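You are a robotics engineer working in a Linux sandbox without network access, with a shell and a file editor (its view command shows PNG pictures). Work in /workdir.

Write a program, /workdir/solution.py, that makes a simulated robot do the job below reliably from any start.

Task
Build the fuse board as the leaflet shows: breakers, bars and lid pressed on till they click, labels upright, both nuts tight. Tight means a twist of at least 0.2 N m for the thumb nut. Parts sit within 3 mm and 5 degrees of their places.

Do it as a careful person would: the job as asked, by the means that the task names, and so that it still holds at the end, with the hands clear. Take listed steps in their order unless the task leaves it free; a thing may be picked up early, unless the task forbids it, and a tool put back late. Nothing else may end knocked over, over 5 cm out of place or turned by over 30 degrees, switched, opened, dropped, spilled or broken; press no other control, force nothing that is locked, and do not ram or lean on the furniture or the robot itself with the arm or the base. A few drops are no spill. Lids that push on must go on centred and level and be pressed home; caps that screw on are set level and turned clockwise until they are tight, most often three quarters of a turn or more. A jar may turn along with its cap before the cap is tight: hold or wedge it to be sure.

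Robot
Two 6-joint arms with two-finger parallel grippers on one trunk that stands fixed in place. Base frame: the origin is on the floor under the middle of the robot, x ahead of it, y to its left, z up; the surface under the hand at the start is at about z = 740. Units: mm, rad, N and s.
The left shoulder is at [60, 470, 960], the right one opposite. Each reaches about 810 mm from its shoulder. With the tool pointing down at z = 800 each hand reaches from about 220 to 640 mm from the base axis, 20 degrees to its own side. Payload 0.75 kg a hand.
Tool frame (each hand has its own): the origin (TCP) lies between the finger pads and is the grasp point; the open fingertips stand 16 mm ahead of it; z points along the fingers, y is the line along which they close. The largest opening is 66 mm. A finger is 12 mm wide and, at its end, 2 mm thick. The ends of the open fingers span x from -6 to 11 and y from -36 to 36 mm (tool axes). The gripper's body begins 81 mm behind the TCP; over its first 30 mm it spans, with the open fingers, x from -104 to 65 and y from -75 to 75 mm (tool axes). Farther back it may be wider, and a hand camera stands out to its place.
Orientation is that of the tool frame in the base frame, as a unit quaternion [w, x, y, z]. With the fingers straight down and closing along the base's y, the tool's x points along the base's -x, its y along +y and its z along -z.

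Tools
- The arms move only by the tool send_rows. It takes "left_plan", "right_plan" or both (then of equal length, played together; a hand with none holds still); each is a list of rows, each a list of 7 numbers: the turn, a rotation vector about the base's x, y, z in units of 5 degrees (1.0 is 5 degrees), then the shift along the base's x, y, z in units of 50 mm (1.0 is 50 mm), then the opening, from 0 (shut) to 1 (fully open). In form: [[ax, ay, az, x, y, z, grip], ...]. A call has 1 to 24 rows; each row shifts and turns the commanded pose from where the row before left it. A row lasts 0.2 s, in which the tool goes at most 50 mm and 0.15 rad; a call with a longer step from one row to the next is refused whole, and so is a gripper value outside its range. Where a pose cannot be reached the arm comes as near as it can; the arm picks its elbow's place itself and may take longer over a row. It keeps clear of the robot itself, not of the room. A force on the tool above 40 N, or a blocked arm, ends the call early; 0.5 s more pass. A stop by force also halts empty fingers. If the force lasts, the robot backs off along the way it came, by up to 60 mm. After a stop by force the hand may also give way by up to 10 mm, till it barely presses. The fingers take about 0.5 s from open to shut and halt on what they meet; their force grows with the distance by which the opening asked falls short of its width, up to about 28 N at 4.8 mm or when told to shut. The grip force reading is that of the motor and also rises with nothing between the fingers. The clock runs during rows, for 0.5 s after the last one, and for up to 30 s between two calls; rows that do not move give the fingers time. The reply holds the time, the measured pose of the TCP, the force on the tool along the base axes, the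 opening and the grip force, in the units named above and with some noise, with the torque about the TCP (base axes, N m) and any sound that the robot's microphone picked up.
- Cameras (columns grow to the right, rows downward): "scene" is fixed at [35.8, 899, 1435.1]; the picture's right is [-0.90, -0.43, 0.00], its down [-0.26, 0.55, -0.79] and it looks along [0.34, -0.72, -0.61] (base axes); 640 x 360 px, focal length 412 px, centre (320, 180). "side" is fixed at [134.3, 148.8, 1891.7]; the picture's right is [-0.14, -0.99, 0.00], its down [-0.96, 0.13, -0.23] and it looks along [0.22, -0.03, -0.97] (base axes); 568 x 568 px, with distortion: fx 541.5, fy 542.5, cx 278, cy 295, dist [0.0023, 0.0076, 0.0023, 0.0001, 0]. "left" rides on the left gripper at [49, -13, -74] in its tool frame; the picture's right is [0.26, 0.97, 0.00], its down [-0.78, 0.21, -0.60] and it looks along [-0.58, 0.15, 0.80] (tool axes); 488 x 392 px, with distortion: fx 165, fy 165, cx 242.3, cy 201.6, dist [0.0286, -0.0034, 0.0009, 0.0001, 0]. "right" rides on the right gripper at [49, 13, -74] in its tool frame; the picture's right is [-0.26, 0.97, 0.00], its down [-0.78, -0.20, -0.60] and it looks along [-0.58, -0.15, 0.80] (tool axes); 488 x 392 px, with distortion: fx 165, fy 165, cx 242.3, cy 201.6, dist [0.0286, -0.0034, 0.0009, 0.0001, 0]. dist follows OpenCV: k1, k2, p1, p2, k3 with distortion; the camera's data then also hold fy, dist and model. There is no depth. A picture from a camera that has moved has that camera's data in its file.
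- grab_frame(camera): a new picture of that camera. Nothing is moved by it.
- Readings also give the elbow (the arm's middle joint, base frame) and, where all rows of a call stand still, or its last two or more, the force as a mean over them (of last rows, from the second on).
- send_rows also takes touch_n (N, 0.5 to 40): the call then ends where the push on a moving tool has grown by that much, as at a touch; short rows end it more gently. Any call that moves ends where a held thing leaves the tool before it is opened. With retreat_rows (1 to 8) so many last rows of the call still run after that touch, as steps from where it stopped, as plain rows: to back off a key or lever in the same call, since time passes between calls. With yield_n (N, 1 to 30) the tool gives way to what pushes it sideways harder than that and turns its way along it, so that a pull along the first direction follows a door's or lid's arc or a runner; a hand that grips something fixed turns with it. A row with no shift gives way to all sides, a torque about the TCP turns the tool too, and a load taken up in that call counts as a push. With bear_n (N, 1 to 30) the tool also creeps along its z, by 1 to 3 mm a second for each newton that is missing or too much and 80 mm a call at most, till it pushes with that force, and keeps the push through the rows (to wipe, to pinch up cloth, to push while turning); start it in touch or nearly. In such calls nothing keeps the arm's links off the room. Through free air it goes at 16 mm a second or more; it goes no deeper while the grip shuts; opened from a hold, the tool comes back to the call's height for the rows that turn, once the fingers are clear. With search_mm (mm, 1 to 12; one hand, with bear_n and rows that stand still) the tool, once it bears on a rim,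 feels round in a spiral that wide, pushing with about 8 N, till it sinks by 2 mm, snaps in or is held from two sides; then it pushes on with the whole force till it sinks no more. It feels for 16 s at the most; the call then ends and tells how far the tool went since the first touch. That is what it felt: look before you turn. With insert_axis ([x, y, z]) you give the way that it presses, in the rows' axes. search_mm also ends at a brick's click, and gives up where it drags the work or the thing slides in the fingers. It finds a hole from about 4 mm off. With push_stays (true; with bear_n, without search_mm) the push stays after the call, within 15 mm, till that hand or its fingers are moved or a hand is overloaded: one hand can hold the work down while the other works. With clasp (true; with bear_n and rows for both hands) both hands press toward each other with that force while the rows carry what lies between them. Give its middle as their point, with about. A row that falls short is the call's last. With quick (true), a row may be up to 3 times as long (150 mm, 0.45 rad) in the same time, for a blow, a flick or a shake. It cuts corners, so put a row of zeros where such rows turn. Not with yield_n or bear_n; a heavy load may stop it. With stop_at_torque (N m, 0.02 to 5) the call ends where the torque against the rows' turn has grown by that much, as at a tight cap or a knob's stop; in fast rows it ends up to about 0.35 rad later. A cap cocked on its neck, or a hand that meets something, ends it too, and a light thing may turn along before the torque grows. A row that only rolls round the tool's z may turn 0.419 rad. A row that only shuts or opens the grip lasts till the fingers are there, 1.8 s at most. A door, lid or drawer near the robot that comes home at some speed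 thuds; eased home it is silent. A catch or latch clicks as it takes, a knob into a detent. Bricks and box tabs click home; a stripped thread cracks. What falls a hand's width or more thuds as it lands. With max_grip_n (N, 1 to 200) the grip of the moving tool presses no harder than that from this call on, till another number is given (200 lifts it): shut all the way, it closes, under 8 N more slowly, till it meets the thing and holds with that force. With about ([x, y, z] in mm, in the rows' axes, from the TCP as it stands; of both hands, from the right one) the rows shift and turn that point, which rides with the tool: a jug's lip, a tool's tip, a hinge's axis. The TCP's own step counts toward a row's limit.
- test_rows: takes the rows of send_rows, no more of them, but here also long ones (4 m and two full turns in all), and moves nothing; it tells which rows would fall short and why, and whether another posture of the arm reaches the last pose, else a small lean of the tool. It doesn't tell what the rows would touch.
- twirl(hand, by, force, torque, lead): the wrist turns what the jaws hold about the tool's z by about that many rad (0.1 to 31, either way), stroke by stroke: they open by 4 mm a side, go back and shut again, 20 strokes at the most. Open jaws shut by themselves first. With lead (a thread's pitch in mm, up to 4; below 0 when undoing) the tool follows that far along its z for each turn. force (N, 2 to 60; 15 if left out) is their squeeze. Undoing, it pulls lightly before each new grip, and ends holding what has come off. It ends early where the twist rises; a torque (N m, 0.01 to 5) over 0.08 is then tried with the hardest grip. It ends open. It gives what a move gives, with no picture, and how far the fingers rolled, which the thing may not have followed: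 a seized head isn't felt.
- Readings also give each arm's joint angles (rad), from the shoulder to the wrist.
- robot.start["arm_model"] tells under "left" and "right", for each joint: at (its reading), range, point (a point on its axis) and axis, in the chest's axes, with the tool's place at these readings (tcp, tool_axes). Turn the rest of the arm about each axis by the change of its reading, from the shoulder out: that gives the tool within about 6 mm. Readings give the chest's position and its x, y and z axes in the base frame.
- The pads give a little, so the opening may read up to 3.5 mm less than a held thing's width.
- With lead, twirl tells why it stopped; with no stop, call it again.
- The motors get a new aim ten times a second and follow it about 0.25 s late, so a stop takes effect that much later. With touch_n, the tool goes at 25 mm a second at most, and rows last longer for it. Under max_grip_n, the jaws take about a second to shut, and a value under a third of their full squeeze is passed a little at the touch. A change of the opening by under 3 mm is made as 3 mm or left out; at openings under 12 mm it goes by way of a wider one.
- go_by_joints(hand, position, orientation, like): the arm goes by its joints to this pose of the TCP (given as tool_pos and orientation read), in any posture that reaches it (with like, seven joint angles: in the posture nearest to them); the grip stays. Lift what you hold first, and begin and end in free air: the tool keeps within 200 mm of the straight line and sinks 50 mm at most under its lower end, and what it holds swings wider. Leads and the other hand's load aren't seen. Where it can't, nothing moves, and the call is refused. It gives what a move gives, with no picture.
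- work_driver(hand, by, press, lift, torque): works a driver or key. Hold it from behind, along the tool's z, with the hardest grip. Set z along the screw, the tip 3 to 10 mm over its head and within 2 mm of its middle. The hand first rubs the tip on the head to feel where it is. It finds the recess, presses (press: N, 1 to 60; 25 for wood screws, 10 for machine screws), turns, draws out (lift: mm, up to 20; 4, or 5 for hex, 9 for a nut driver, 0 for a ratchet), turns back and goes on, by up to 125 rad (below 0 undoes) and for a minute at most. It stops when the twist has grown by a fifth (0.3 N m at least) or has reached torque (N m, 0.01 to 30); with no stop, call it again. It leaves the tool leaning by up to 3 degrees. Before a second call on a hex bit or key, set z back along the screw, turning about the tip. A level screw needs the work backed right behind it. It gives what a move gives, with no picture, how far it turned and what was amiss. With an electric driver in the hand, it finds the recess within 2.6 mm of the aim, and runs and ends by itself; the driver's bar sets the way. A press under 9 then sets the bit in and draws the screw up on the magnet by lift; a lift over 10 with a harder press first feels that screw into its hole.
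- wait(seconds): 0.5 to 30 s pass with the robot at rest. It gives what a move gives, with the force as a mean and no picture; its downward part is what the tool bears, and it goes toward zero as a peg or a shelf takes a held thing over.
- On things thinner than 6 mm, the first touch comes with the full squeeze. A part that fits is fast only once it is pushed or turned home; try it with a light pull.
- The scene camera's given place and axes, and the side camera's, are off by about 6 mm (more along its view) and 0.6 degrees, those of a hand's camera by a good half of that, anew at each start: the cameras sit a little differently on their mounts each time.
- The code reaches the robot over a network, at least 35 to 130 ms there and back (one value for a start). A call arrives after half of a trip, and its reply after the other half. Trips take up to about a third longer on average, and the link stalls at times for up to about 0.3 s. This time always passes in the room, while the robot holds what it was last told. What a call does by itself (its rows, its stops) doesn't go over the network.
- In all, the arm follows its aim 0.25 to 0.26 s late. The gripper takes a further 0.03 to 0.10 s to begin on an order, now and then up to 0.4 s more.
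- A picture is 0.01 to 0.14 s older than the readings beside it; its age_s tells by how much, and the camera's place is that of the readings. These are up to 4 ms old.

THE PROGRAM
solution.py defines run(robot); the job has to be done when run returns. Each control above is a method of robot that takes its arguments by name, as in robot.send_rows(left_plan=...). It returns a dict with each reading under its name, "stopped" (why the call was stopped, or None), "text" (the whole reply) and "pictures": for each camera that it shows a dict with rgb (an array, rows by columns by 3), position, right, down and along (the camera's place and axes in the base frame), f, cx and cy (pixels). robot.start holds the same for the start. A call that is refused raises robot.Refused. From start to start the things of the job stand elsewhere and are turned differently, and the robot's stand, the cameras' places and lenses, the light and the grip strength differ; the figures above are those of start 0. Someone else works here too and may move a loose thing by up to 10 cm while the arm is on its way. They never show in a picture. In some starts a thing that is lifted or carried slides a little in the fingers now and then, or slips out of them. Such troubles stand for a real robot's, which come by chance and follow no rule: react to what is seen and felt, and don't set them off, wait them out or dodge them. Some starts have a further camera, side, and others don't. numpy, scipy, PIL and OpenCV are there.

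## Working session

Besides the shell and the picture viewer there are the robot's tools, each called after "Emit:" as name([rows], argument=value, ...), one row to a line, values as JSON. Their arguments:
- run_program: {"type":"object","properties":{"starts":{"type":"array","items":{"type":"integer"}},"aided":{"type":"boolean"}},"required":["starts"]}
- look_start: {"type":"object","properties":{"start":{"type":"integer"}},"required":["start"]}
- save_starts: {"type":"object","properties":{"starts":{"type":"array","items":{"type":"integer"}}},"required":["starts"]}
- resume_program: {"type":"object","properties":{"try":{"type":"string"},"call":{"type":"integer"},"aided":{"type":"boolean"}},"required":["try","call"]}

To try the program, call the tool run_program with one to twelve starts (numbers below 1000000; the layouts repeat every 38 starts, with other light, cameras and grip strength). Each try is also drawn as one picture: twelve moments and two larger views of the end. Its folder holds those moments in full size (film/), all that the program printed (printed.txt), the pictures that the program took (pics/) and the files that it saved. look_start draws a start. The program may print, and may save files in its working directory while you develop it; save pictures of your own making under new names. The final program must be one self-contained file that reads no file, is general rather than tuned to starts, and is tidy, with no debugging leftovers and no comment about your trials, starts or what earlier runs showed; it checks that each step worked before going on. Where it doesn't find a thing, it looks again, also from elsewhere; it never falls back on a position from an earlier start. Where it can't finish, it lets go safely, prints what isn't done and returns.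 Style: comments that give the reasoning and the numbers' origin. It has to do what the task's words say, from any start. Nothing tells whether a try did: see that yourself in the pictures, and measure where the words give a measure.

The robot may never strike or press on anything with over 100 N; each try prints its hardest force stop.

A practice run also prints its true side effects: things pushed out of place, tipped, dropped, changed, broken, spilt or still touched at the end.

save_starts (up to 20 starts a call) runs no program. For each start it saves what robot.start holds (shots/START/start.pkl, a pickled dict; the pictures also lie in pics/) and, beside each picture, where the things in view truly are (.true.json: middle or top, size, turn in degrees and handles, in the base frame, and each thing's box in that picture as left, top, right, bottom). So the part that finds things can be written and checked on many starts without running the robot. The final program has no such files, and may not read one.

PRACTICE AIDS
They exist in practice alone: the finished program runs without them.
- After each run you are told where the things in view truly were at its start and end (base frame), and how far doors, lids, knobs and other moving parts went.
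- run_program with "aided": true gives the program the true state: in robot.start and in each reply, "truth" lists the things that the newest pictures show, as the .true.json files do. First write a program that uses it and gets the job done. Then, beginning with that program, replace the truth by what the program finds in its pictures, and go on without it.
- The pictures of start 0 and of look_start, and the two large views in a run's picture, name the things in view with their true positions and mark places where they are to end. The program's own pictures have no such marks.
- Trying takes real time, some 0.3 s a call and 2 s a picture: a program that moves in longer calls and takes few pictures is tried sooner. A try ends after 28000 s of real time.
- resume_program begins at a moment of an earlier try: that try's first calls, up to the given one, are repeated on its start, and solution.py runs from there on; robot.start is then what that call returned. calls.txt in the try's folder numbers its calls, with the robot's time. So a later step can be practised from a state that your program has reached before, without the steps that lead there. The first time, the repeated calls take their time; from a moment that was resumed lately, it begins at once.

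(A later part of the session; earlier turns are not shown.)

```bash
cd /workdir; cat src/50_motion.py src/48_room.py
```

```text
# ---------------------------------------------------------------- moving an arm

# A joint trails its command by this much (rad) for friction, whichever way it last went.
FRICTION = np.array([2.8, 21, 7, 2.6, 4, 3.9]) * 1e-3
# The joints' stiffness in N m / rad, from how the force reading grows as the command goes beyond a touch.
STIFFNESS = np.array([190, 330, 280, 95, 46, 13])
# The shoulder's range ends just beyond this.
SHOULDER_END = 1.215


class Trouble(Exception):
    """Something went otherwise than planned; the step in hand is looked at afresh."""


class Stop(Trouble):
    """The robot has ended a move for the force that it felt."""


def eased(path, lengths):
    """Rows along a path whose legs take so many rows each at full speed. The first and last go at half speed."""
    way = np.r_[0, np.cumsum(lengths + 1e-9)]
    steps = np.ones(int(np.ceil(way[-1] + 0.9)))
    steps[[0, -1]] = 0.5
    marks = np.cumsum(steps) / steps.sum() * way[-1]
    return np.stack([np.interp(marks, way, column) for column in path.T], 1)


class Arm:
    """Drives one hand. The commands lead the wanted joint angles by what sag and friction will take off them."""

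    def __init__(self, robot, scene, name):
        self.robot, self.scene, self.name = robot, scene, name
        self.hand, self.tool = scene.hands[name], scene.hands[name].tool
        self.way, self.bias, self.grip, self.clicks = np.zeros(6), np.zeros(6), 1.0, 0
        self.in_step, self.free = False, False
        self.note(robot.start)
        self.aim = self.tool.q + self.sag(self.tool.q)

    def note(self, reply):
        # The tool's pose is read more finely than the joints are.
        rough = read_joints(reply, self.name)
        self.tool.q = np.clip(self.tool.solve(read_pose(reply, self.name)), rough - 0.02, rough + 0.02)
        self.reply, self.hand.opening = reply, reply[self.name + '_opening']
        self.clicks += bool(re.search('heard.*snap', reply['text']))

    def call(self, control, **arguments):
        try:
            self.note(getattr(self.robot, control)(**arguments))
        except self.robot.Refused as refusal:
            raise Trouble(f'{control} was refused: {refusal}')

    def sag(self, q):
        """What the arm's weight takes off each joint, as measured: in mrad, by levers in units of 100 mm."""
        T, axes, points = self.tool.chain(q)
        lever = lambda joint, point: np.cross(point - points[joint], -Z) @ axes[joint] / 100
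        elbow, wrist, tip = points[2], points[3], T[:3, 3]
        return 1e-3 * np.array([0, -31.9 - 11 * lever(1, elbow) + 5.3 * lever(1, wrist), 11.8 - 5.8 * lever(2, wrist),
                                -4 * lever(3, tip), -0.5 - 3.1 * lever(4, tip), 1])

    def sync(self):
        """Rows only add to the command, which is unknown at the start and after a stop; this sets it outright."""
        T = self.tool.chain(self.aim)[0]
        x, y, z, w = Rotation.from_matrix(T[:3, :3]).as_quat()
        self.call('go_by_joints', hand=self.name, position=T[:3, 3].tolist(), orientation=[w, x, y, z],
                  like=np.insert(self.aim, 2, 0).tolist())
        self.in_step = True

    def send(self, aims, opening=None):
        """Plays commanded joint angles, one a row."""
        T = self.tool.chain(np.vstack([self.aim, aims]))[0]
        rows = np.c_[turn_of(T[1:, :3, :3] @ T[:-1, :3, :3].swapaxes(1, 2)) / (5 * DEG),
                     np.diff(T[:, :3, 3], axis=0) / 50,
                     np.full(len(aims), self.grip if opening is None else min(opening / OPEN, 1))]
        for first in range(0, len(rows), 24):
            part = rows[first:first + 24]
            quick = bool(norm(part[:, :3], axis=1).max() * 5 * DEG > 0.148)
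            self.call('send_rows', **{self.name + '_plan': part.tolist()}, quick=quick)
            self.aim, self.grip = aims[first + len(part) - 1], part[-1, 6]
            if self.reply['stopped'] or 'out of reach' in self.reply['text']:
                self.aim, self.in_step = self.tool.q + self.sag(self.tool.q), False
                why = self.reply['stopped'] or 'out of reach'
                raise (Stop if 'force' in why else Trouble)(f'the {self.name} arm fell short: {why}')

    def follow(self, path, speed=42, pause=0, rest=1, opening=None, force=np.zeros(3), touch=False):
        """Takes the joints along a path of readings, at speed mm a row, with some still rows before and after.
        Unless the hand may touch something, it learns from where they come to rest."""
        start, path = self.tool.q, np.vstack([self.tool.q, path])
        T = self.tool.chain(path)[0]
        turns = norm(turn_of(T[1:, :3, :3] @ T[:-1, :3, :3].swapaxes(1, 2)), axis=1)
        shifts, tilts = (norm(np.diff(T[:, :3, k], axis=0), axis=1) for k in (3, 2))
        # Turns count as so many mm a rad. The light last joint may go fastest.
        lengths = shifts, 350 * tilts, 165 * turns, np.abs(np.diff(path, axis=0) * (260, 260, 260, 200, 200, 150)).max(1)
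        wanted = eased(path, np.max(lengths, 0) / speed)
        # What the last command had beyond the model is kept in the joints that go on the same way.
        aims, way, lead = [], self.way, self.aim - start - self.sag(start) - self.bias - FRICTION * self.way
        lead, self.free = np.clip(lead, -0.008, 0.008) * self.free, False
        for q, step in zip(wanted, np.diff(wanted, axis=0, prepend=[start])):
            self.way = np.clip(self.way + step / 0.001, -1, 1)
            lead = lead * np.where(np.abs(step) > 0.0005, 0.8, 1) * (np.abs(self.way + way) > 0.5)
            aims.append(q + self.sag(q) + self.bias + FRICTION * self.way + lead + self.strain(q, force))
        self.send(self.within_limits(np.array([self.aim] * pause + aims + aims[-1:] * rest)), opening)
        self.free = self.in_step and not touch
        if self.free:
            gone = np.minimum(np.abs(self.tool.q - start) / 0.004, 1) * np.abs(self.way)
            self.bias += 0.1 * gone * np.clip(wanted[-1] + lead - self.tool.q, -0.006, 0.006) - 0.01 * self.bias

    def within_limits(self, aims):
        """Halves rows that would go further than a row may: 50 mm, and 0.45 rad if it is quick."""
        aims[:, 1] = np.minimum(aims[:, 1], SHOULDER_END)
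        for _ in range(5):
            T = self.tool.chain(np.vstack([self.aim, aims]))[0]
            steps = np.array([gap(a, b) for a, b in zip(T, T[1:])])
            long = np.flatnonzero((norm(steps[:, :3], axis=1) > 49.5) | (norm(steps[:, 3:], axis=1) > 0.44))
            if not len(long):
                return aims
            aims = np.insert(aims, long, (np.vstack([self.aim, aims])[long] + aims[long]) / 2, 0)
        raise Trouble(f'the {self.name} arm has no smooth way there')

    def straight(self, A, B):
        """Joint readings along the straight way from one true pose to another."""
        step = gap(A, B)
        count = int(max(norm(step[:3]) / 6, norm(step[3:]) / 0.04)) + 1
        return self.tool.joints(nudged(A, np.outer(np.arange(1, count + 1) / count, step)))

    def reaches(self, T):
        """Whether a pose is nearly within the limits, or at least no further beyond them than the hand is now."""
        return self.tool.margin(self.tool.joints(T)) > min(-0.12, self.tool.margin(self.tool.q) - 0.02)

    def line(self, *stops, speed=20, **options):
        path = np.vstack([self.straight(A, B) for A, B in zip([self.tool.T, *stops], stops)])
        if not self.reaches(stops[-1]) or np.abs(np.diff(path, axis=0)).max(initial=0) > 1:
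            raise Trouble(f'the {self.name} arm can not reach there')
        self.follow(path, speed, **options)

    def outline(self):
        """Balls round the open hand and what it holds, in the tool's frame."""
        held = self.hand.held
        if held is None:
            return balls_at(OPEN), RADII
        skin = place(held.local, held.shape.skin)
        return np.vstack([balls_at(self.hand.opening), skin]), np.r_[RADII, np.zeros(len(skin), int)]

    def above(self, T, room, least, way=Z):
        """The first pose over T, by least mm or more, with room all round; or the last that the arm reaches."""
        heights = np.arange(0, 160, 5)
        poses, (points, radii) = shifted(T, np.outer(heights, way)), self.outline()
        enough = (room.headroom(place(poses, points), radii, 10) > 5) & (heights >= least)
        beyond = self.tool.margin(self.tool.joints(poses[1:])) < -0.06
        return poses[(enough | np.r_[beyond, True]).argmax()]

    def travel(self, T, sky, opening=None):
        """Goes straight up, across by the joints, and straight down to T. The shoulder lifts it over what is high."""
        if not self.reaches(T):
            raise Trouble(f'the {self.name} arm can not reach there')
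        if not self.in_step:
            self.line(self.above(self.tool.T, sky, 0))
            self.sync()
        start, (points, radii) = self.tool.T, self.outline()
        ends = np.array([self.above(start, sky, 0), self.above(T, sky, 0)])
        way, lifts = np.linspace(*self.tool.joints(ends), 25), np.outer(np.arange(0, 0.5, 0.025), np.eye(6)[1])
        poses = self.tool.at(way[:, None] - lifts).reshape(-1, 4, 4)
        needed = lifts[np.minimum(sky.headroom(place(poses, points), radii, 10), 3).reshape(25, -1).argmax(1)]
        needed = (needed - 0.03 * np.abs(np.arange(25) - np.arange(25)[:, None])[..., None]).max(1)
        way[1:-1] -= needed[1:-1]
        self.follow(np.vstack([self.straight(start, ends[0]), way, self.straight(ends[1], T)]),
                    34 if self.hand.held else 44, opening=opening)
        # Friction alone seldom leaves the hand this far off: the command may not be what it is thought to be.
        if norm(gap(self.tool.T, T)[:3]) > 6:
            self.bias /= 2
            with contextlib.suppress(Trouble):
                self.sync()

    def strain(self, q, force):
        """By how much the commands must lead the joints for the pads to push with a force."""
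        T, axes, points = self.tool.chain(q)
        return dot(np.array(axes), np.cross(place(T, PADS) - points, force)) / 1000 / STIFFNESS

    def press(self, T, force, rows=3, rest=1):
        """Pushes straight down at pose T. A command that merely lay lower would also push sideways, and slide."""
        q, self.free = self.tool.joints(T), False
        self.way = np.clip((self.tool.joints(shifted(T, -Z * 3)) - q) / 0.001, -1, 1) * (force > 0)
        aim = q + self.sag(q) + self.bias + FRICTION * self.way + self.strain(q, -Z * force)
        self.send(self.within_limits(np.vstack([np.linspace(self.aim, aim, rows + 1)[1:]] + [aim] * rest)))

    @property
    def load(self):
        return norm(self.reply[self.name + '_contact_force'])

    @property
    def twist(self):
        """The torque on the hand against a turn that is clockwise from above."""
        return self.reply[self.name + '_wrist_torque'][2]

    def jaws(self, opening):
        self.send(np.tile(self.aim, (2, 1)), opening)

    def look(self):
        picture = self.robot.grab_frame(camera=self.name)['pictures'][self.name]
        return self.scene.see(self.hand, picture)


# ---------------------------------------------------------------- room for the hand

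def gripper_balls():
    """Balls that fill the gripper: middle in the tool's frame, radius, and the finger (1, -1) that carries it."""
    finger = [(17, 14.5, -48, 11), (10, 16, -70, 12), (-10, 16, -70, 12)]
    for z in (15.5, 12, 8, 3, -3, -10, -18, -26, -35, -45, -55):
        back, front, inner, outer = (np.interp(-z, (-15.75, 35, 57), ends) for ends in
                                     ((-2.35, -20.7, -28.5), (7.55, 17.8, 18), (0, 5, 6.5), (1.4, 23.1, 24)))
        r = min(int((15.75 - z) / 12), 4)
        finger += [(x, y, z, r) for x in np.linspace(back + r, front - r, int((front - back) / (6 + 2 * r)) + 2)
                   for y in (inner + r, outer - r)]
    rail = [(x, y, -96, 15) for x in (-10, 10) for y in range(-60, 61, 20)]
    camera = [ball for side in (1, -1) for ball in ((54, 14 * side, -82, 17), (32, 10 * side, -95, 15))]
    # Across from the camera a box of 42 x 42 x 23 mm stands out on a bracket, tilted by 25 degrees.
    body = [(-87.4 - 0.9 * a, y, -115 + 0.42 * a, 14) for a in (-13, 0, 13) for y in (-13, 0, 13)]
    body += [(-50, 0, -140, 20), (0, 0, -140, 38), (0, 0, -200, 45)]
    balls = np.array([(x, side * y, z, r, side) for x, y, z, r in finger for side in (1, -1)]
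                     + [(*ball, 0) for ball in rail + camera + body], np.float32)
    return balls[:, :3], balls[:, 3].astype(np.int32), balls[:, 4]


BALLS, RADII, CARRIERS = gripper_balls()
# The jaws open by at least this much more than what they hold: twice the error of a move on either side.
PLAY = 6
# The room that a hand may have to spare, in steps.
SPARES = 0, 2, 4, 7


def balls_at(opening):
    return BALLS + np.multiply.outer(np.multiply.outer(opening, CARRIERS / 2), Y).astype(np.float32)


class Room(Relief):
    """A relief with copies in which all things have grown sideways by 0 to 60 mm."""

    def __init__(self, things):
        super().__init__(things)
        self.grown = np.empty((61, *self.map.shape), np.uint8)
        self.grown[0] = np.clip(self.map + 10.5, 0, 255)
        for k in range(60):
            # Crosses and squares by turns add up to an octagon.
            kernel = cv2.getStructuringElement(cv2.MORPH_RECT if k % 2 else cv2.MORPH_CROSS, (3, 3))
            self.grown[k + 1] = cv2.dilate(self.grown[k], kernel)

    def headroom(self, points, radii, spare):
        """How far the lowest of some balls is above whatever is under it or within spare mm of that."""
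        return (points[..., 2] - radii + 10 - self.grown[(radii + spare, *self.cells(points))]).min(-1)

    def leeway(self, T, openings):
        """For hands at many poses: how many of the steps of spare room each has. None means that it collides."""
        steps = np.zeros(len(T), int)
        for first in range(0, len(T), 1000):
            some = np.arange(first, min(first + 1000, len(T)))
            points = place(T[some].astype(np.float32), balls_at(openings[some]))
            for spare in SPARES:
                free = self.headroom(points, RADII, spare) > 0.3
                some, points = some[free], points[free]
                steps[some] += 1
        return steps
```

```bash
cd /workdir; cat src/60_plan.py; cat dev/h.py
```

```text
# ---------------------------------------------------------------- planning

BAR_HOLDS = ([(Y, 55.5, (x, 0, 22), abs(x) / 4) for x in (0, 2.5, -2.5)]
             + [(X, 14, (0, y, 21), 0.5 + abs(y) / 7) for y in (0, 20, -20)]
             + [(Z, 33.4, (x, 0, 16.7), 2) for x in (2.5, -2.5)])
# Where a part may be held: the line along which the jaws close, its width there, the middle of the pads, and a
# cost. Holds beside the middle keep the fingertips off the mat where a thin part lies flat.
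HOLDS = {
    **{kind: [(X, 44.2, (0, y, 58.5), 0.6 * (y != 0)) for y in (0, 3 * slots, -3 * slots)]
       + [(Y, 18 * slots - 1.5, (0, 0, 56), 1)]
       + [(Z, 47.3, (x, y, 23.6), 3) for x in (33, -33) for y in (3 * slots, -3 * slots)] for kind, (slots, _) in MODULES.items()},
    'neutral': BAR_HOLDS, 'earth': BAR_HOLDS,
    'grommet': [(X, 12.6, (0, 0, z), 0) for z in (13.5, 9)]
    + [(axis, width, (x, 0, 11.2), 0.5) for axis, width in ((Y, 28.5), (Z, 22.4)) for x in (2.5, -2.5)],
    'sleeve': [(X, 15.8, (0, y, z), abs(y) / 4) for y in (0, 2.5, -2.5) for z in (10, 30)] + [(Z, 39.8, (0, 0, 19.9), 4)],
    'nut': [(X, 25.3, (0, 0, z), 0) for z in (5.5, 10.5)] + [(Z, NUT_HEIGHT, (0, 0, 8), 4)],
    # The comb's teeth leave room for a finger only at the ends of its spine, or between two of them.
    'comb': [(X, 9.8, (0, y, 24), 3) for y in (75.5, -75.5)] + [(Y, 7.2, (13, y, 25.2), 0) for y in (9, -9)]
    + [(Z, 23.8, (2, 0, 11.9), 2), (Z, 23.8, (-5.5, 0, 11.9), 6)],
    'cover': [(X, 8.4, (x, 0, 43), 0) for x in (FIN_X, -FIN_X)],
    'lid': [(X, 57.3, (0, y, 14), abs(y) / 10) for y in (0, 25, -25, 50, -50)],
    # The mat's friction acts about the trough's middle, so the mat hardly turns when it is dragged by that.
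    'housing': [(X, 17.2, (TROUGH_X, y, z), abs(y) / 10 + z / 4) for y in range(-45, 46, 15) for z in (22, 27, 32)],
}
ROUND = 'sleeve', 'nut'
# The ways in which a part may be put down between two legs, if more than upright.
SET_DOWN = {'grommet': UPRIGHT + ON_END + ON_SIDE + ON_BACK, 'neutral': UPRIGHT + ON_END, 'earth': UPRIGHT + ON_END,
            'sleeve': UPRIGHT * 3 + ON_SIDE[:1], 'comb': UPRIGHT * 2 + ON_TEETH,
            **{kind: UPRIGHT + ON_SIDE for kind in MODULES}}
# A leg is one pick and one place. Costs are in the same units: risk and time, by judgement.
LEG_COST, CRAMP_COSTS = 8, np.array([np.inf, 7, 3, 1, 0])
HOVER, NUT_OPENING = 40, 36
# Square grasps are tried first, then those that are askew by these degrees as well.
SKEWS = (), (8, 15), (8, 15, 22, 28)
DOWN = np.diag([-1., 1, -1])
ATTITUDES = np.array([rot(spin(2, towards * DEG) @ X * lean * DEG) @ spin(2, yaw * DEG) @ DOWN
                      for lean in range(0, 64, 7) for towards in range(0, 360, 15) for yaw in range(0, 360, 30)])


def overturned(kind):
    """The turn that stands a part on its head in the same place."""
    middle = SHAPES[kind].middle
    return pose(p=middle) @ pose(rot(X * np.pi)) @ pose(p=-middle)


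def spins(kind):
    """Turns of a round part, which make no difference to it. Half a turn will do: the jaws are alike."""
    return pose(spin(2, np.arange(0, 180, 15) * DEG if kind in ROUND else np.zeros(1)))


def ways_round(kind):
    """The ways round in which a part fits its seat. Labels, levers and the comb's teeth leave only one."""
    return np.vstack([spins(kind)] + [[HALF_TURN]] * (kind in ('grommet', 'neutral', 'earth', 'blank', 'cover', 'lid')))


def nearest_alike(kind, T, other):
    """Of the poses in which a part is just as it is at T, the one that is least turned from another."""
    if kind not in ROUND:
        return min(T @ ways_round(kind), key=lambda T: norm(gap(T, other)[3:]))
    T = T if T[:3, 2] @ other[:3, 2] > 0 else T @ overturned(kind)
    R = T[:3, :3].T @ other[:3, :3]
    return T @ pose(spin(2, np.arctan2(R[1, 0] - R[0, 1], R[0, 0] + R[1, 1])))


@functools.cache
def grasps_of(kind, skews):
    """The poses of the tool in a part's frame at which only the pads meet the part, with width and cost.
    Jaws that close askew by a few degrees still hold by friction, and each degree adds 3 mm to the reach."""
    found, angles, shape = [], np.arange(0, 360, 7.5) * DEG, SHAPES[kind]
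    tilts = [(0, 1)] + list(itertools.product(np.outer(skews, (1, -1)).ravel(), (1, 2)))
    for (axis, width, point, cost), sense, (skew, about) in itertools.product(HOLDS[kind], (1, -1), tilts):
        across, tilt = np.roll(axis, 1), rot(np.roll(axis, about) * skew * DEG)
        R = tilt @ rot(np.outer(angles, axis)) @ np.c_[np.cross(sense * axis, across), sense * axis, across]
        # The pads, 10 mm wide, meet the part's corners, or their edges meet its faces. Friction holds to 31 degrees.
        cornerwise, edgewise = np.ptp(shape.hull @ tilt @ axis), width / np.cos(skew * DEG) + 0.18 * abs(skew)
        if skew and edgewise < cornerwise and abs(skew) + np.arctan(10 / width) / DEG > 31:
            continue
        width = min(cornerwise, edgewise)
        poses = pose(R, point - R @ PADS)
        points = place(poses, balls_at(min(width + PLAY, OPEN)))
        clear = (shape.outside(points.reshape(-1, 3)).reshape(len(poses), -1) > RADII + 0.3).all(1)
        found += [(T, width, cost + (skew / 7) ** 2) for T in poses[clear & (width < OPEN - 4)]]
    return tuple(np.array(column) for column in zip(*found))


# A hand takes a part, which lies at start, in a grasp and brings it to goal: its seat, if the leg is the last.
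Leg = collections.namedtuple('Leg', 'cost hand part start grasp width goal last')


class Planner:
    """Weighs poses of the hands among all things but one part, and finds that part's way to its seat."""

    def __init__(self, scene, part=None):
        self.scene, self.part, self.names = scene, part, list(scene.hands)
        self.room = Room([thing for thing in scene.things if thing is not part] + scene.hazards)

    def effort(self, T, widths, rise, pushing):
        """The cost for either hand of being at poses T, of coming there from rise mm above, and of pushing there."""
        slack, weak = np.stack([hand.tool.slack(T, rise) for hand in self.scene.hands.values()], 1)
        leeway, some = np.zeros(len(T), int), np.flatnonzero(slack.max(0) > 0)
        leeway[some] = self.room.leeway(T[some], np.minimum(np.broadcast_to(widths, len(T))[some] + PLAY, OPEN))
        # Best are fingers that point down, jaws that close level and a camera that looks down on the work.
        bearing = 6 * (1 + T[:, 2, 2]) + 6 * T[:, 2, 1] ** 2 + 2 * (1 + T[:, 2, :3] @ (-0.6, 0, 0.8))
        posture = 3 * np.exp(-np.abs(slack) / 0.08) + pushing * weak
        return np.where(slack > 0, bearing + CRAMP_COSTS[leeway] + posture, np.inf)

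    def costs(self, poses, grasps, widths, rise=HOVER, pushing=0):
        """The effort by hand, pose of the part and grasp."""
        flat = poses.reshape(-1, 4, 4)
        down, skew = (flat[:, 2, :3] @ grasps[:, :3, k].T for k in (2, 1))
        i, j = np.nonzero((down < -0.25) & (np.abs(skew) < 0.75))
        costs = np.full((2, len(flat), len(grasps)), np.inf, np.float32)
        costs[:, i, j] = self.effort(flat[i] @ grasps[j], widths[j], rise, pushing)
        return costs.reshape(2, *poses.shape[:-2], len(grasps))

    def spots(self, count):
        """Random poses of the part on bare mat, most of them where both arms reach, and the cost of each."""
        shape, tries = self.part.shape, 12 * count
        R = spin(2, dice.uniform(0, 7, tries)) @ dice.choice(SET_DOWN.get(self.part.kind, UPRIGHT), tries)
        shoulders = place(self.scene.base.T, SHOULDER * (1, 0, 1))
        middles = np.c_[dice.triangular(MAT[0][0], MAT[0][0], MAT[0][1], tries),
                        shoulders[1] + dice.laplace(0, 150, tries)]
        poses = pose(R, np.c_[middles - (R @ shape.middle)[:, :2], -(R @ shape.hull.T)[:, 2].min(1)])
        points = place(poses, np.vstack([shape.hull, shape.spots[::2]])) * (1, 1, 0)
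        on_mat = (SHAPES['mat'].outside(points.reshape(-1, 3) - 4 * Z).reshape(tries, -1) < -3.9).all(1)
        some = np.flatnonzero(on_mat & (self.room.headroom(points, 0, 8) >= 0))[:count]
        return poses[some], 1.0 * (self.room.headroom(points[some], 0, 18) < 0)

    def starts(self):
        """The part's pose, in all turns that are the same to it. One of them has a round part's x level."""
        T, kind = self.part.T, self.part.kind
        if kind not in ROUND:
            return T[None]
        T = T @ pose(spin(2, np.arctan2(-T[2, 0], T[2, 1])))
        return np.vstack([T @ spins(kind), T @ overturned(kind) @ spins(kind)])

    def grasps(self, skews):
        """The part's grasps with their widths, and their costs by hand: more for those like one that failed."""
        grasps, widths, charges = grasps_of(self.part.kind, skews)
        charges = np.tile(charges, (2, 1))
        for name, failed in self.part.failed:
            charges[self.names.index(name)] += 3 * ((grasps[:, :3, :3] * failed[:3, :3]).sum((1, 2)) > 2.85)
        return grasps, widths, charges

    def first_leg(self, seat, rise, pushing, skews, count=500):
        """The first leg of the cheapest way to a seat, by up to three places on the mat."""
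        kind, (grasps, widths, charges) = self.part.kind, self.grasps(skews)
        starts, seats = self.starts(), seat @ ways_round(kind)
        picking, seating = self.costs(starts, grasps, widths), self.costs(seats, grasps, widths, rise, pushing)
        # By hand and grasp: the cost of the rest of the way once the part is held so, and where it goes next.
        direct = seating.min(1)
        onward, via, opening = direct, None, picking.min(1) + charges + LEG_COST
        if (opening + direct).min() > opening.min() + direct.min() + LEG_COST + 2:
            spots, crowding = self.spots(count // 4 if kind in ROUND else count)
            spots = spots[:, None] @ spins(kind)
            there = self.costs(spots, grasps, widths)
            for _ in range(3 * (len(spots) > 0)):
                beyond = (there + (charges + LEG_COST + onward)[:, None, None]).min((0, 2, 3)) + crowding
                via = (there + beyond[:, None, None]).reshape(2, -1, len(grasps))
                onward = np.minimum(direct, via.min(1))
        h, g = np.unravel_index((opening + onward).argmin(), direct.shape)
        last = direct[h, g] <= onward[h, g]
        goal = seats[seating[h, :, g].argmin()] if last else spots.reshape(-1, 4, 4)[via[h, :, g].argmin()]
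        return Leg((opening + onward)[h, g], self.names[h], self.part, starts[picking[h, :, g].argmin()],
                   grasps[g], widths[g], goal, last)

    def any_spot(self, grasps, widths, so_far, shunned, height=0):
        """The best hand, grasp and spot for putting the part down, away from a point. so_far is by hand and grasp."""
        spots, crowding = self.spots(400)
        spots = shifted(spots, Z * height)
        crowding += np.maximum(130 - norm(place(spots, self.part.shape.middle) - shunned, axis=1), 0) / 5
        total = self.costs(spots, grasps, widths) + crowding[:, None] + so_far[:, None]
        if not np.isfinite(total).any():
            raise Trouble(f'there is no place to put the {self.part.kind} down')
        h, s, g = np.unravel_index(total.argmin(), total.shape)
        return h, g, spots[s]

    def leg_aside(self, shunned):
        grasps, widths, charges = self.grasps(SKEWS[1])
        starts = self.starts()
        picking = self.costs(starts, grasps, widths)
        h, g, spot = self.any_spot(grasps, widths, picking.min(1) + charges, shunned)
        return Leg(0, self.names[h], self.part, starts[picking[h, :, g].argmin()], grasps[g], widths[g], spot, False)

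    def can_hold(self, poses, rise):
        """Whether a hand can hold the part at one of some poses."""
        return np.isfinite(self.costs(poses, *self.grasps(SKEWS[-1])[:2], rise)).any()

    def haul(self, handle, shift):
        """The hand, grasp and width for dragging a thing by a shift, or 15 mm less. All round it moves along."""
        grasps, widths, charges = grasps_of(handle.kind, ())
        ends = shifted(handle.T @ grasps, shift - 15 * unit(shift))
        slack = np.array([hand.tool.slack(ends, HOVER)[0] for hand in self.scene.hands.values()])
        total = np.where(slack > 0, self.costs(handle.T, grasps, widths, HOVER, 0.5) + charges, np.inf)
        if not np.isfinite(total).any():
            raise Trouble(f'no hand can drag the {handle.kind}')
        h, g = np.unravel_index(total.argmin(), total.shape)
        return self.names[h], grasps[g], widths[g]

    def pointing(self, point, tip, opening, charge, rise=0, pushing=0):
        """The best hand and pose for having the tool's point tip at a point. charge adds to the attitudes' costs."""
        T = pose(ATTITUDES, point - ATTITUDES @ tip)
        total = self.effort(T, opening - PLAY, rise, pushing) + charge
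        if not np.isfinite(total).any():
            raise Trouble(f'no hand reaches {np.round(point)}')
        h, k = np.unravel_index(total.argmin(), total.shape)
        return self.names[h], T[k]

    def strokes(self, seat):
        """The hand and the row of poses, clockwise about a nut's seat, that give the longest stroke. It is best to
        stand on the nut's axis and only roll; where that is out of reach, the hand leans and swings on a cone."""
        leans = np.array([0, 15, -15, 22, -22, 30, -30, 37, -37, 45, -45])
        R = spin(1, leans * DEG) @ DOWN
        grasps = pose(R, Z * 11.5 - R @ (PADS * Z))
        # Two laps, so that no stroke is cut in two where the angles begin anew.
        nuts = seat @ pose(spin(2, -np.arange(0, 720, 5) * DEG))
        costs = self.costs(nuts, grasps, np.full(len(grasps), NUT_OPENING - PLAY))
        best = 0, None, None
        for h, g in np.ndindex(2, len(grasps)):
            q = self.scene.hands[self.names[h]].tool.joints(nuts @ grasps[g])
            smooth = np.r_[True, np.abs(np.diff(q, axis=0)).max(1) < 0.3]
            fine = np.r_[False, (costs[h, :, g] < 9) & smooth, False]
            for first, end in np.flatnonzero(np.diff(fine)).reshape(-1, 2):
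                length = min(end - first, 34 if g else 56)
                worth = length / (4 + costs[h, first:end, g].mean())
                if worth > best[0] and length > 5:
                    first += (end - first - length) // 2
                    best = worth, self.names[h], nuts[first:first + length] @ grasps[g]
        if not best[0]:
            raise Trouble('no hand can turn the nut')
        return best[1:]
"dev harness: logs, overlays, watchdog, saved states"
import sys,os,time,pickle,signal,traceback,builtins,json;sys.path[:0]=['/workdir/dev','/workdir']
import mk,vw,ov;globals().update(mk.load());sol=sys.modules['sol']
np.set_printoptions(precision=1,suppress=True,linewidth=220)
OUT=None;T0=time.time();R=None;J=None
def log(*a):
    global OUT
    OUT=OUT or open('out.txt','w');builtins.print('%4d'%R.n,*a,file=OUT,flush=True)
def say(*a): log('!!',*a);builtins.print(R.n,*a)
sol.print=say
class Logged:
    def __init__(s,robot,n=0): s.r=robot;s.start=robot.start;s.Refused=robot.Refused;s.log=[];s.n=n;s.pics=0;s.wait_s=0;s.t=0
    def __getattr__(s,name):
        f=getattr(s.r,name)
        def call(**kw):
            t=time.time();r=f(**kw);s.wait_s+=time.time()-t;s.n+=1;s.t=r.get('t',s.t);s.pics+=name=='grab_frame'
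            s.log.append((s.n,name,kw,{k:v for k,v in r.items() if k not in('text','pictures')},{}))
            if name=='grab_frame':
                p=dict(r['pictures'][kw['camera']]);p['rgb']=cv2.imencode('.png',p['rgb'])[1];s.log[-1][4]['pic']=p
            s.log[-1][4]['text']=[l for l in r.get('text','').split('\n') if not l.startswith(('t:','left_','right_','chest'))];extra=[l[:130] for l in r.get('text','').split('\n') if l and not l.startswith(('t:','left_','right_','chest','left joints allow','right joints allow','stops so far'))]
            if name!='grab_frame' and extra: log('   >>',extra)
            return r
        return call
def wrap(cls,name):
    def deco(f):
        old=getattr(cls,name);setattr(cls,name,lambda *a,**k:f(old,*a,**k))
    return deco
def d6(g): return '%s%s'%(g[:3],g[3:]/DEG)
def lean(T): return int(np.arccos(-T[2,2].clip(-1,1))/DEG+.5)
def off(part,T): return np.r_[part.middle-place(T,part.shape.middle),gap(T,part.T)[3:]]
CTX={'seat':None};SPOT=[]
@wrap(Arm,'send')
def _(old,s,aims,*a,**k):
    q0,a0=s.tool.q.copy(),s.aim.copy()
    try: old(s,aims,*a,**k)
    finally:
        if R.log: R.log[-1][4].update(arm=s.name,q0=q0,a0=a0,aims=aims,q=s.tool.q.copy(),way=s.way.copy(),bias=s.bias.copy(),held=s.hand.held and s.hand.held.kind,step=s.in_step)
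@wrap(Arm,'follow')
def _(old,s,path,*a,**k):
    old(s,path,*a,**k);R.log[-1][4].update(wanted=path[-1],by=sys._getframe(2).f_code.co_name)
    if k.get('opening')==0 and k.get('touch'): log('    twist %.2f'%J.in_hand.turns,'F',np.array(s.reply[s.name+'_contact_force']),'%d deg'%(5*len(path)),'lean',lean(s.tool.T),'err',-gap(s.tool.T,s.tool.at(path[-1]))[:3],'Mz %.2f'%s.twist,s.hand.opening)
    elif 'force' in k: log('    pull',k['force'],'F',np.array(s.reply[s.name+'_contact_force']),s.hand.opening,'mat',inv(J.scene.base.T)[:3,3],'yaw %.1f'%(-turn_of(J.scene.base.T)[2]/DEG),'housing',d6(gap(np.eye(4),J.housing.T)))
def where(s):
    p=s.hand.held
    return ' part '+d6(off(p,CTX['seat'].T)) if p and CTX['seat'] else ''
@wrap(Arm,'line')
def _(old,s,*stops,**k):
    old(s,*stops,**k);log('    line err',-gap(s.tool.T,stops[-1])[:3],where(s))
@wrap(Arm,'press')
def _(old,s,T,force,**k):
    old(s,T,force,**k)
    if force: log('    press',force,'F',s.reply[s.name+'_contact_force'],'z %.1f'%s.tool.T[2,3],where(s))
@wrap(Arm,'look')
def _(old,s):
    p=J.in_hand;T=p.T if p and p.local is not None else None;H=s.tool.T;e=old(s);txt=''
    if T is not None:
        a=e.agreement(p);txt='%s %d/%d moved %s'%(p.kind,a[1],a[0],d6(off(p,T)))
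    log('   look',s.name[0],'fixed %.2f'%s.scene.share(e),'hand',gap(H,s.tool.T)[:3],txt,where(s))
    os.makedirs('ov',exist_ok=True);cv2.imwrite('ov/%04d.jpg'%R.n,ov.overlay(e.view,e,2)[...,::-1],[1,88]);return e
@wrap(Job,'pick')
def _(old,s,leg):
    log(' pick',leg.part.kind,leg.hand,'cost %.0f'%leg.cost,'at',leg.part.middle,'tilt',180-lean(leg.start),'w %.0f'%leg.width,'pad',place(leg.grasp,PADS),'lean',lean(leg.start@leg.grasp),'>',lean(leg.goal@leg.grasp),'to',leg.goal[:3,3],leg.last)
    r=old(s,leg);log('    holds',r[0].hand.opening,r[0].reply[r[0].name+'_grasp_force']);return r
@wrap(Job,'insert')
def _(old,s,arm,seat,room):
    CTX['seat']=seat
    try: old(s,arm,seat,room);log('  inserted',s.clicked)
    finally: CTX['seat']=None
@wrap(Job,'check_hold')
def _(old,s,arm):
    p=arm.hand.held;f=Belief.recall;k=[];g=Belief.seek;L=[]
    def recall(*a): k.append('r');L.append(p.local);return f(*a)
    def seek(*a,**kw): k.append('s');return g(*a,**kw)
    Belief.recall,Belief.seek=recall,seek
    L0=p.local;os.makedirs('hold',exist_ok=True);pickle.dump((s.scene,arm.name),open('hold/%d.pkl'%(R.n+1),'wb'))
    try: v=old(s,arm)
    finally: Belief.recall,Belief.seek=f,g
    d=lambda A,B:d6(gap(A@pose(p=place(inv(L0),PADS)),B@pose(p=place(inv(L0),PADS))))
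    log('    hold',d(L0,p.local),'WIDE'+where(arm) if k and k[-1]=='s' else 'refused '+d(L0,L[-1]) if k else '','shade %.2f'%groove_shade(v,p) if p.kind=='grommet' else '');return v
for name in('put','thumb','screw','recover','make_room','seek','revisit'):
    def f(old,s,*a,name=name,**k): log(' ',name);return old(s,*a,**k)
    wrap(Job,name)(f)
@wrap(Job,'lies_in')
def _(old,s,arm,part,seat):
    r=old(s,arm,part,seat);log('  lies_in',r,d6(off(part,seat.T)));return r
@wrap(Search,'take')
def _(old,s,part,T,least):
    f=Belief.fit;keep=[]
    def fit(b,*a,**k): keep.append(f(b,*a,**k));return keep[-1]
    Belief.fit=fit
    try: r=old(s,part,T,least)
    finally: Belief.fit=f
    if len(s.evidence)<5:
        L,part.local=part.local,part.local if r else T;a=sum(e.agreement(part) for e in keep[-1]);j=s.judge(part)
        log('    take',part.kind,r,part.middle,'%d/%d'%(a[1],a[0]),'gain %d/%d'%(j[0],j[1]),d6(off(part,T)));part.local=L
    return r
@wrap(Scene,'register')
def _(old,s,view,sought):
    B,H=s.base.T,s.housing.T;r=old(s,view,sought)
    if s.surveyed: log('    register',len(sought),s.mat in sought,'%.2f'%r,d6(gap(B,s.base.T)),d6(gap(H,s.housing.T)))
    return r
@wrap(Arm,'sync')
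def _(old,s):
    T=s.tool.T;old(s);log('    sync',s.name[0],gap(T,s.tool.T)[:3])
@wrap(Job,'survey')
def _(old,s):
    old(s);log('base',s.scene.base.T[:3,3],' | '.join('%s %s t%d'%(p.kind,p.middle.round().astype(int).tolist(),180-lean(p.T)) if p.local is not None else p.kind+' LOST' for p in s.scene.parts))
    pickle.dump([(p.kind,p.local) for p in s.scene.parts]+[('base',s.scene.base.local)],open('found.pkl','wb'))
    lost=[p.kind for p in s.scene.parts if p.local is None]
    if lost: say('lost after survey',lost)
@wrap(Job,'slide')
def _(old,s,handle,goal):
    log('== slide',handle.kind,s.way_to(goal),'t %.0f'%R.t,[(p.kind,p.middle) for p in s.scene.beside_mat])
    try: old(s,handle,goal)
    finally: log('  slid, left',s.way_to(goal),'yaw %.1f'%(-turn_of(s.scene.base.T)[2]/DEG),'housing',d6(gap(np.eye(4),s.housing.T)),'table',d6(gap(np.eye(4),s.scene.table.T)))
def state(s):
    keep=s.robot;s.robot=None
    for a in s.arms.values(): a.robot=None
    try: os.makedirs('st',exist_ok=True);pickle.dump(s,open('st/%d.pkl'%R.n,'wb'))
    finally:
        s.robot=keep
        for a in s.arms.values(): a.robot=s.robot
ONLY=set();START=int(os.getcwd().split('start')[-1]) if 'start' in os.getcwd() else -1;STOP=[None];TRY=[0];MOST=[99]
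class Skip(Exception): pass
@wrap(Job,'advance')
def _(old,s,*a):
    TRY[0]+=1
    if TRY[0]>MOST[0]: raise Skip()
    return old(s,*a)
@wrap(Job,'mount')
def _(old,s,kind,seat):
    if any(p.seat is not None and np.allclose(p.seat.local[:3,3],seat.local[:3,3]) and p.kind==kind for p in s.scene.parts): return True
    if ONLY and kind not in ONLY: return True
    if kind==STOP[0]: return False
    state(s);log('==',kind,'t %.0f wall %.0f wait %.0f pics %d'%(R.t,time.time()-T0,R.wait_s,R.pics));TRY[0]=0
    try: return old(s,kind,seat)
    except Skip:
        say('SKIPPED',kind);s.recover();p=s.in_hand
        if p and p.local is not None and misfit(p,seat)[0]<6: p.local,p.parent,p.seat=seat.local,s.housing,seat
        return True
def alarm(*a): raise KeyboardInterrupt('watchdog')
def main(robot,limit=3300,resume=None,body=None):
    global R,J
    R=Logged(robot);signal.signal(signal.SIGALRM,alarm);signal.alarm(limit)
    try:
        if resume:
            R.n=int(os.path.basename(resume)[:-4]);J=pickle.load(open(resume,'rb'));J.robot=R;J.survey=lambda:None
            for a in J.arms.values(): a.robot=R
            Job.survey=lambda s:None;del J.survey
        else: J=Job(R)
        (body or Job.build)(J)
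    except BaseException: say(traceback.format_exc()[-900:])
    finally:
        signal.alarm(0);pickle.dump(R.log,open('log.pkl','wb'));say('end t %.0f wall %.0f wait %.0f pics %d'%(R.t,time.time()-T0,R.wait_s,R.pics))
```

```bash
cd /workdir; grep -v "line err" runs/015_start40/out.txt | head -120 | cut -c1-230
```

```text
   1     sync l [ 0.1 -0.1 -0.1]
   2     sync r [ 0.1 -0.1  0.3]
  20   seek
  23    look r fixed 0.59 hand [-0.1  0.1 -1.2]  
  23     take sleeve False [ 126.2 -417.1    0. ] 19/34 gain 374/303 [0. 0. 0.][0. 0. 0.]
  23     take sleeve True [ 115.8 -415.    12. ] 31/41 gain 313/273 [ 1.8 -0.1 -0. ][-0. -0. -3.]
  23 base [-629.3  -48.9 -749.5] grommet [-184, 169, 12] t0 | grommet [-238, 8, 11] t33 | grommet [-246, 127, 10] t10 | neutral [-132, 164, 8] t89 | earth [-242, -216, 7] t69 | main [-239, -297, 18] t97 | trip [-168, -186, 19] t90
  23  pick grommet left cost 0 at [-238.1    7.6   11.1] tilt 33 w 13 pad [ 0.   0.  13.5] lean 19 > 30 to [-65.3 200.9   0. ] False
  26    look l fixed 0.60 hand [-1.3  0.1  1. ] grommet 28/57 moved [-1.5  0.8  1. ][ 2.6 -2.3 -0.3] 
  26     take grommet False [-239.5    8.4   12.1] 30/61 gain 570/229 [0. 0. 0.][0. 0. 0.]
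  26     take grommet False [-241.5    9.6   12.6] 10/64 gain 576/429 [0. 0. 0.][0. 0. 0.]
  26     take grommet False [-239.7    7.8    7.7] 9/58 gain 560/429 [0. 0. 0.][0. 0. 0.]
  26     take grommet False [-238.2    5.     5.3] 21/92 gain 554/426 [0. 0. 0.][0. 0. 0.]
  26     take grommet False [-239.4    7.9    6.2] 6/66 gain 645/422 [0. 0. 0.][0. 0. 0.]
  26     take grommet False [-238.7    8.     6.5] 26/84 gain 633/429 [0. 0. 0.][0. 0. 0.]
  26     take grommet False [-242.     8.2   12.3] 20/69 gain 586/415 [0. 0. 0.][0. 0. 0.]
  26     take grommet False [-238.8    7.2    5.9] 6/75 gain 645/416 [0. 0. 0.][0. 0. 0.]
  26     take grommet False [-239.5    9.     6. ] 4/73 gain 613/430 [0. 0. 0.][0. 0. 0.]
  26     take grommet False [-241.3    7.6   11.9] 13/66 gain 579/412 [0. 0. 0.][0. 0. 0.]
  29     holds 12.2 33.2
  29   put
  31    look l fixed 0.57 hand [1.1 0.9 1.2] grommet 37/47 moved [1.1 0.2 0.5][ 0.8  0.2 -0.1] 
  31     hold [ 0.2 -0.1  0.9][-0.4 -0.8  0.1]  shade 1.02
  35  pick grommet left cost 0 at [-246.6  127.7    8.2] tilt 16 w 13 pad [ 0.   0.  13.5] lean 1 > 15 to [-147.6  244.     0. ] False
  37    look l fixed 0.62 hand [-1.6 -0.  -0.1] grommet 42/60 moved [-0.4 -0.1  0.1][-0.1  0.  -1.2] 
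  41     holds 12.0 32.6
  41   put
  43    look l fixed 0.57 hand [ 0.4  1.2 -1. ] grommet 38/57 moved [ 2.1  1.4 -0.1][-0.4 -1.8  0.3] 
  43     hold [-1.3  0.1 -1.4][ 0.6 -1.9  0.1]  shade 1.06
  47  pick earth right cost 0 at [-242.3 -215.8    7.4] tilt 69 w 55 pad [ 0.  0. 22.] lean 16 > 8 to [-190.4 -120.8    7. ] False
  50    look r fixed 0.59 hand [2.1 1.7 0.7] earth 95/167 moved [-0.3  0.2 -1.5][-5.   7.5 -1.7] 
  53     holds 54.9 33.2
  53   put
  56    look r fixed 0.57 hand [-1.1 -0.  -0. ] earth 77/196 moved [-0.7  0.  -1.2][-0.5  0.5  0.2] 
  56     hold [0.1 0.5 1.2][ 0.5 -0.4 -0.1] refused [-1.   0.2  2.8][ 6.2 -2.   2.8] 
  60  pick main right cost 0 at [-239.7 -297.    17.2] tilt 97 w 44 pad [ 0.   0.  58.5] lean 23 > 15 to [ -65.4 -164.3   17.2] False
  62    look r fixed 0.61 hand [ 0.8 -0.9  0.3] main 190/208 moved [-0.2 -0.3  0. ][ 0.1 -0.   0.2] 
  65     holds 44.5 32.8
  65   put
  68     register 2 True 0.55 [ 6.5 -5.1  0.1][-0.  -0.  -0.3] [-0.2  1.   0. ][-0.   0.  -0.4]
  68     register 1 False 0.59 [ 0. -0.  0.][-0. -0. -0.] [-5.9 14.5  0.1][-0.2 -0.  -0.3]
  68    look r fixed 0.59 hand [-0.3  1.6 -0.4] main 182/211 moved [-0.4  1.3 -0.8][-0.5 -0.   0.1] 
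  68     hold [-0.4 -0.   0.1][ 0.  -0.5 -0. ] refused [0. 0. 0.][0. 0. 0.] 
  72 == slide housing [-95.8  43.4   0. ] t 157 [('blank', array([   6.2, -422.2,    5.1])), ('sleeve', array([ 115.8, -415. ,   12. ])), ('cover', array([ 68.6, 375.6,  24.8])), ('nut', array([-170.3, -417.3,    0.6])), ('lid', a
  75     register 2 True 0.68 [-5.7 15.8  0.1][ 0.  -0.  -0.2] [ 3.2 -0.  -0.8][ 0.2 -0.1 -0.1]
  75    look l fixed 0.68 hand [-2.  16.5 -0.5]  
  75     take neutral True [-133.7  181.2    6.9] 115/189 gain 2967/1373 [ 0.5 -1.  -0.1][-0.2 -0.3  1. ]
  75     take earth True [-195.8  -87.4    6.9] 110/157 gain 2911/1287 [ 2.8  2.5 -0.1][ 0.4  0.1 -1.8]
  75     take grommet False [-192.4  194.1    6.3] 3/21 gain 436/211 [0. 0. 0.][0. 0. 0.]
  75     take grommet False [-75.7 126.4  15.5] 3/78 gain 386/319 [0. 0. 0.][0. 0. 0.]
  75     take grommet False [-187.8  199.1   14.3] 0/14 gain 291/204 [0. 0. 0.][0. 0. 0.]
  75     take grommet False [-74.2 128.7  18.6] 4/82 gain 250/371 [0. 0. 0.][0. 0. 0.]
  79     pull [-6.8  4.2 -9. ] F [ 27.5 -16.9   0.9] 17.7 mat [629.3  41.8 748.7] yaw 1.0 housing [-1.  17.5 -0.7][-0.3  0.4  0.1]
  80     register 3 True 0.58 [-1.5  0.5 -0. ][-0. -0. -0.] [-0. -0.  0.][ 0.1  0.  -0. ]
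  80    look l fixed 0.58 hand [-2.   0.5 -0.2]  
  81     pull [-6.9  4.1 -9. ] F [ 26.4 -15.1   0.2] 17.7 mat [614.9  51.7 748.9] yaw 1.0 housing [-1.5 17.7 -0.5][-0.2  0.3  0. ]
  82     register 3 True 0.55 [ 0.5  0.7 -0. ][-0.  -0.  -0.1] [ 0.1 -0.  -0. ][ 0.1 -0.   0. ]
  82    look l fixed 0.55 hand [-0.3  0.7  0.3]  
  83     pull [-6.9  4.1 -9. ] F [ 25.5 -14.4   0.2] 17.7 mat [601.   60.  748.9] yaw 1.2 housing [-2.  18.  -0.3][-0.1  0.2 -0.1]
  84     register 3 True 0.56 [ 0.3  0.5 -0. ][-0. -0. -0.] [ 0.2 -0.  -0. ][ 0. -0.  0.]
  84    look l fixed 0.56 hand [-0.2  0.6 -0.2]  
  85     pull [-6.9  4.1 -9. ] F [ 24.8 -14.6  -1.4] 17.7 mat [585.9  68.6 748.8] yaw 1.4 housing [-2.3 18.3 -0.5][-0.   0.2 -0.2]
  86     register 3 True 0.56 [ 0.8 -1.  -0. ][-0.  -0.   0.1] [0.1 0.  0. ][ 0.  -0.   0.1]
  86    look l fixed 0.56 hand [-0.2  0.7 -0.2]  
  87     pull [-6.9  4.1 -9. ] F [ 23.7 -12.8   1.1] 17.7 mat [571.5  76.5 748.8] yaw 1.5 housing [-2.6 18.8 -0.5][ 0.   0.2 -0.2]
  88     register 3 True 0.54 [ 0.5 -0.7 -0. ][-0.  -0.   0.1] [0.2 0.  0. ][ 0.  -0.   0.1]
  88    look l fixed 0.55 hand [-0.   0.8 -0.1]  
  89     pull [-6.7  4.3 -9. ] F [ 23.9 -12.6  -1.1] 17.7 mat [556.4  84.2 748.7] yaw 1.6 housing [-2.6 19.4 -0.5][ 0.1  0.2 -0.3]
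  90     register 3 True 0.55 [ 0.4 -1.2 -0. ][0.  0.  0.1] [ 0.1  0.1 -0. ][ 0.  -0.   0.1]
  90    look l fixed 0.55 hand [-0.6  0.6  0.2]  
  91     pull [-6.7  4.4 -9. ] F [ 22.4 -13.7  -0.8] 17.7 mat [542.   92.5 748.7] yaw 1.6 housing [-3.1 20.  -0.5][ 0.1  0.2 -0.4]
  92     register 3 True 0.54 [ 1.1 -2.  -0. ][ 0.  -0.   0.2] [0.2 0.1 0. ][ 0.  -0.   0.1]
  92    look l fixed 0.54 hand [-0.2  1.  -0.3]  
  96    look l fixed 0.68 hand [-1.1  0.7  0.7]  
  96     take grommet False [-38.1  75.6  40.8] 6/49 gain 286/219 [0. 0. 0.][0. 0. 0.]
  96     take grommet False [-39.1  77.8  46.7] 5/39 gain 230/200 [0. 0. 0.][0. 0. 0.]
  96     take grommet False [ -82.9 -130.8   11.2] 9/50 gain 242/240 [0. 0. 0.][0. 0. 0.]
  96     take grommet False [ -86.7 -138.8    6.3] 0/21 gain 234/257 [0. 0. 0.][0. 0. 0.]
  96   revisit
  99    look r fixed 0.48 hand [-1.  -1.5 -0.4]  
  99     take blank True [  76.8 -456.5    0.5] 106/148 gain 7896/2612 [-2.3  1.1  0.2][ 0.2  0.1 -1.7]
  99     take blank True [  76.9 -456.5    0.7] 107/148 gain 7891/2609 [ 0.  -0.   0.1][ 0.1  0.1 -0. ]
  99   revisit
 101     register 2 True 0.62 [  3.9 -23.5  -0. ][-0.   0.   0.6] [-0. -0. -0.][ 0.  0. -0.]
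 101    look r fixed 0.63 hand [  7.5 -16.7   1.3]  
 101   revisit
 104    look l fixed 0.48 hand [-2.5  2.   1.4]  
 104     take cover True [ 77.2 373.1  25.5] 431/491 gain 49233/14946 [-3.   1.  -6.1][-0.4 -6.   1.5]
 104     take grommet False [ 78.2 169.   40.3] 5/30 gain 247/210 [0. 0. 0.][0. 0. 0.]
 104     take grommet False [  9.6 117.1  28.2] 12/51 gain 227/356 [0. 0. 0.][0. 0. 0.]
 104     take grommet False [ 13.1 126.2  34.6] 10/45 gain 195/348 [0. 0. 0.][0. 0. 0.]
 104     take lid True [-185.6  349.3   12. ] 36/60 gain 2884/1976 [ -3.4 -12.1  -0. ][-0.1 -0.1  0.1]
 104     take cover True [ 77.2 373.3  25.4] 431/491 gain 49190/14934 [-0.  0. -0.][0. 0. 0.]
 104   revisit
 107     register 2 True 0.60 [ 2.2 22.7 -0.1][ 0. -0. -0.] [ 0.  -0.8 -0. ][0.  0.  0.4]
 107    look r fixed 0.57 hand [-0.2 24.3  0.2]  
 107     take blue True [ -51.3 -344.2   38. ] 129/162 gain 3077/1291 [-2.5 -2.9  0.2][   0.6    0.1 -178.3]
 107     take orange False [  55.6 -240.5   37.9] 46/115 gain 1701/1156 [0. 0. 0.][0. 0. 0.]
 107     take orange False [  55.7 -240.1   37.9] 45/115 gain 1685/1156 [0. 0. 0.][0. 0. 0.]
 107     take green True [ -52.4 -298.2   37.8] 88/129 gain 1846/1125 [-1.1 -4.9 -0. ][ 0.3 -0.   1.8]
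 107     take green True [ -53.3 -252.2   37.8] 71/116 gain 1188/920 [ 0.6 -7.7 -0.1][ 0.2 -0.   0. ]
 107     take orange False [  71.3 -240.4   49.9] 9/102 gain 645/1044 [0. 0. 0.][0. 0. 0.]
 107     take orange False [  74.2 -243.9   40.4] 4/67 gain 557/860 [0. 0. 0.][0. 0. 0.]
 107     take nut True [ -71.7 -452.4    0.2] 61/66 gain 526/266 [-2.2  0.9 -0. ][0.1 0.  1.7]
 107     take grommet False [-185.1 -397.9    8.6] 5/45 gain 816/402 [0. 0. 0.][0. 0. 0.]
 107     take sleeve False [-189.5 -398.6   15.5] 12/41 gain 771/362 [0. 0. 0.][0. 0. 0.]
 107     take sleeve False [-185.7 -397.2   12.9] 8/27 gain 745/337 [0. 0. 0.][0. 0. 0.]
 107     take grommet False [-182.3 -399.9   16.5] 10/37 gain 796/413 [0. 0. 0.][0. 0. 0.]
 107     take sleeve False [-187.5 -398.6   13.6] 12/33 gain 731/344 [0. 0. 0.][0. 0. 0.]
 107     take grommet False [-182.1 -400.1   16.4] 10/36 gain 773/402 [0. 0. 0.][0. 0. 0.]
 107     take sleeve False [-181.1 -396.6   12.2] 9/25 gain 698/326 [0. 0. 0.][0. 0. 0.]
 107     take sleeve False [-205.1 -403.1   19.7] 2/44 gain 709/361 [0. 0. 0.][0. 0. 0.]
 107     take grommet False [-180.9 -399.4   18.6] 12/39 gain 753/417 [0. 0. 0.][0. 0. 0.]
 107     take grommet False [-206.2 -401.9   17. ] 4/57 gain 698/446 [0. 0. 0.][0. 0. 0.]
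 107     take grommet False [-188.7 -398.4    9.7] 4/29 gain 689/405 [0. 0. 0.][0. 0. 0.]
 107     take grommet False [ 230.6 -449.4    3.3] 20/43 gain 427/268 [0. 0. 0.][0. 0. 0.]
 107     take grommet False [ 226.9 -449.1    6.3] 19/48 gain 397/268 [0. 0. 0.][0. 0. 0.]
 107     take sleeve True [ 233.3 -449.2    0.1] 25/32 gain 414/312 [-1.2  1.1 -0. ][ 0.  -0.  -2.6]
 107     take nut True [ -71.7 -452.5    0.2] 62/67 gain 527/263 [-0.1  0.  -0. ][0.1 0.  1.7]
 107   revisit
```

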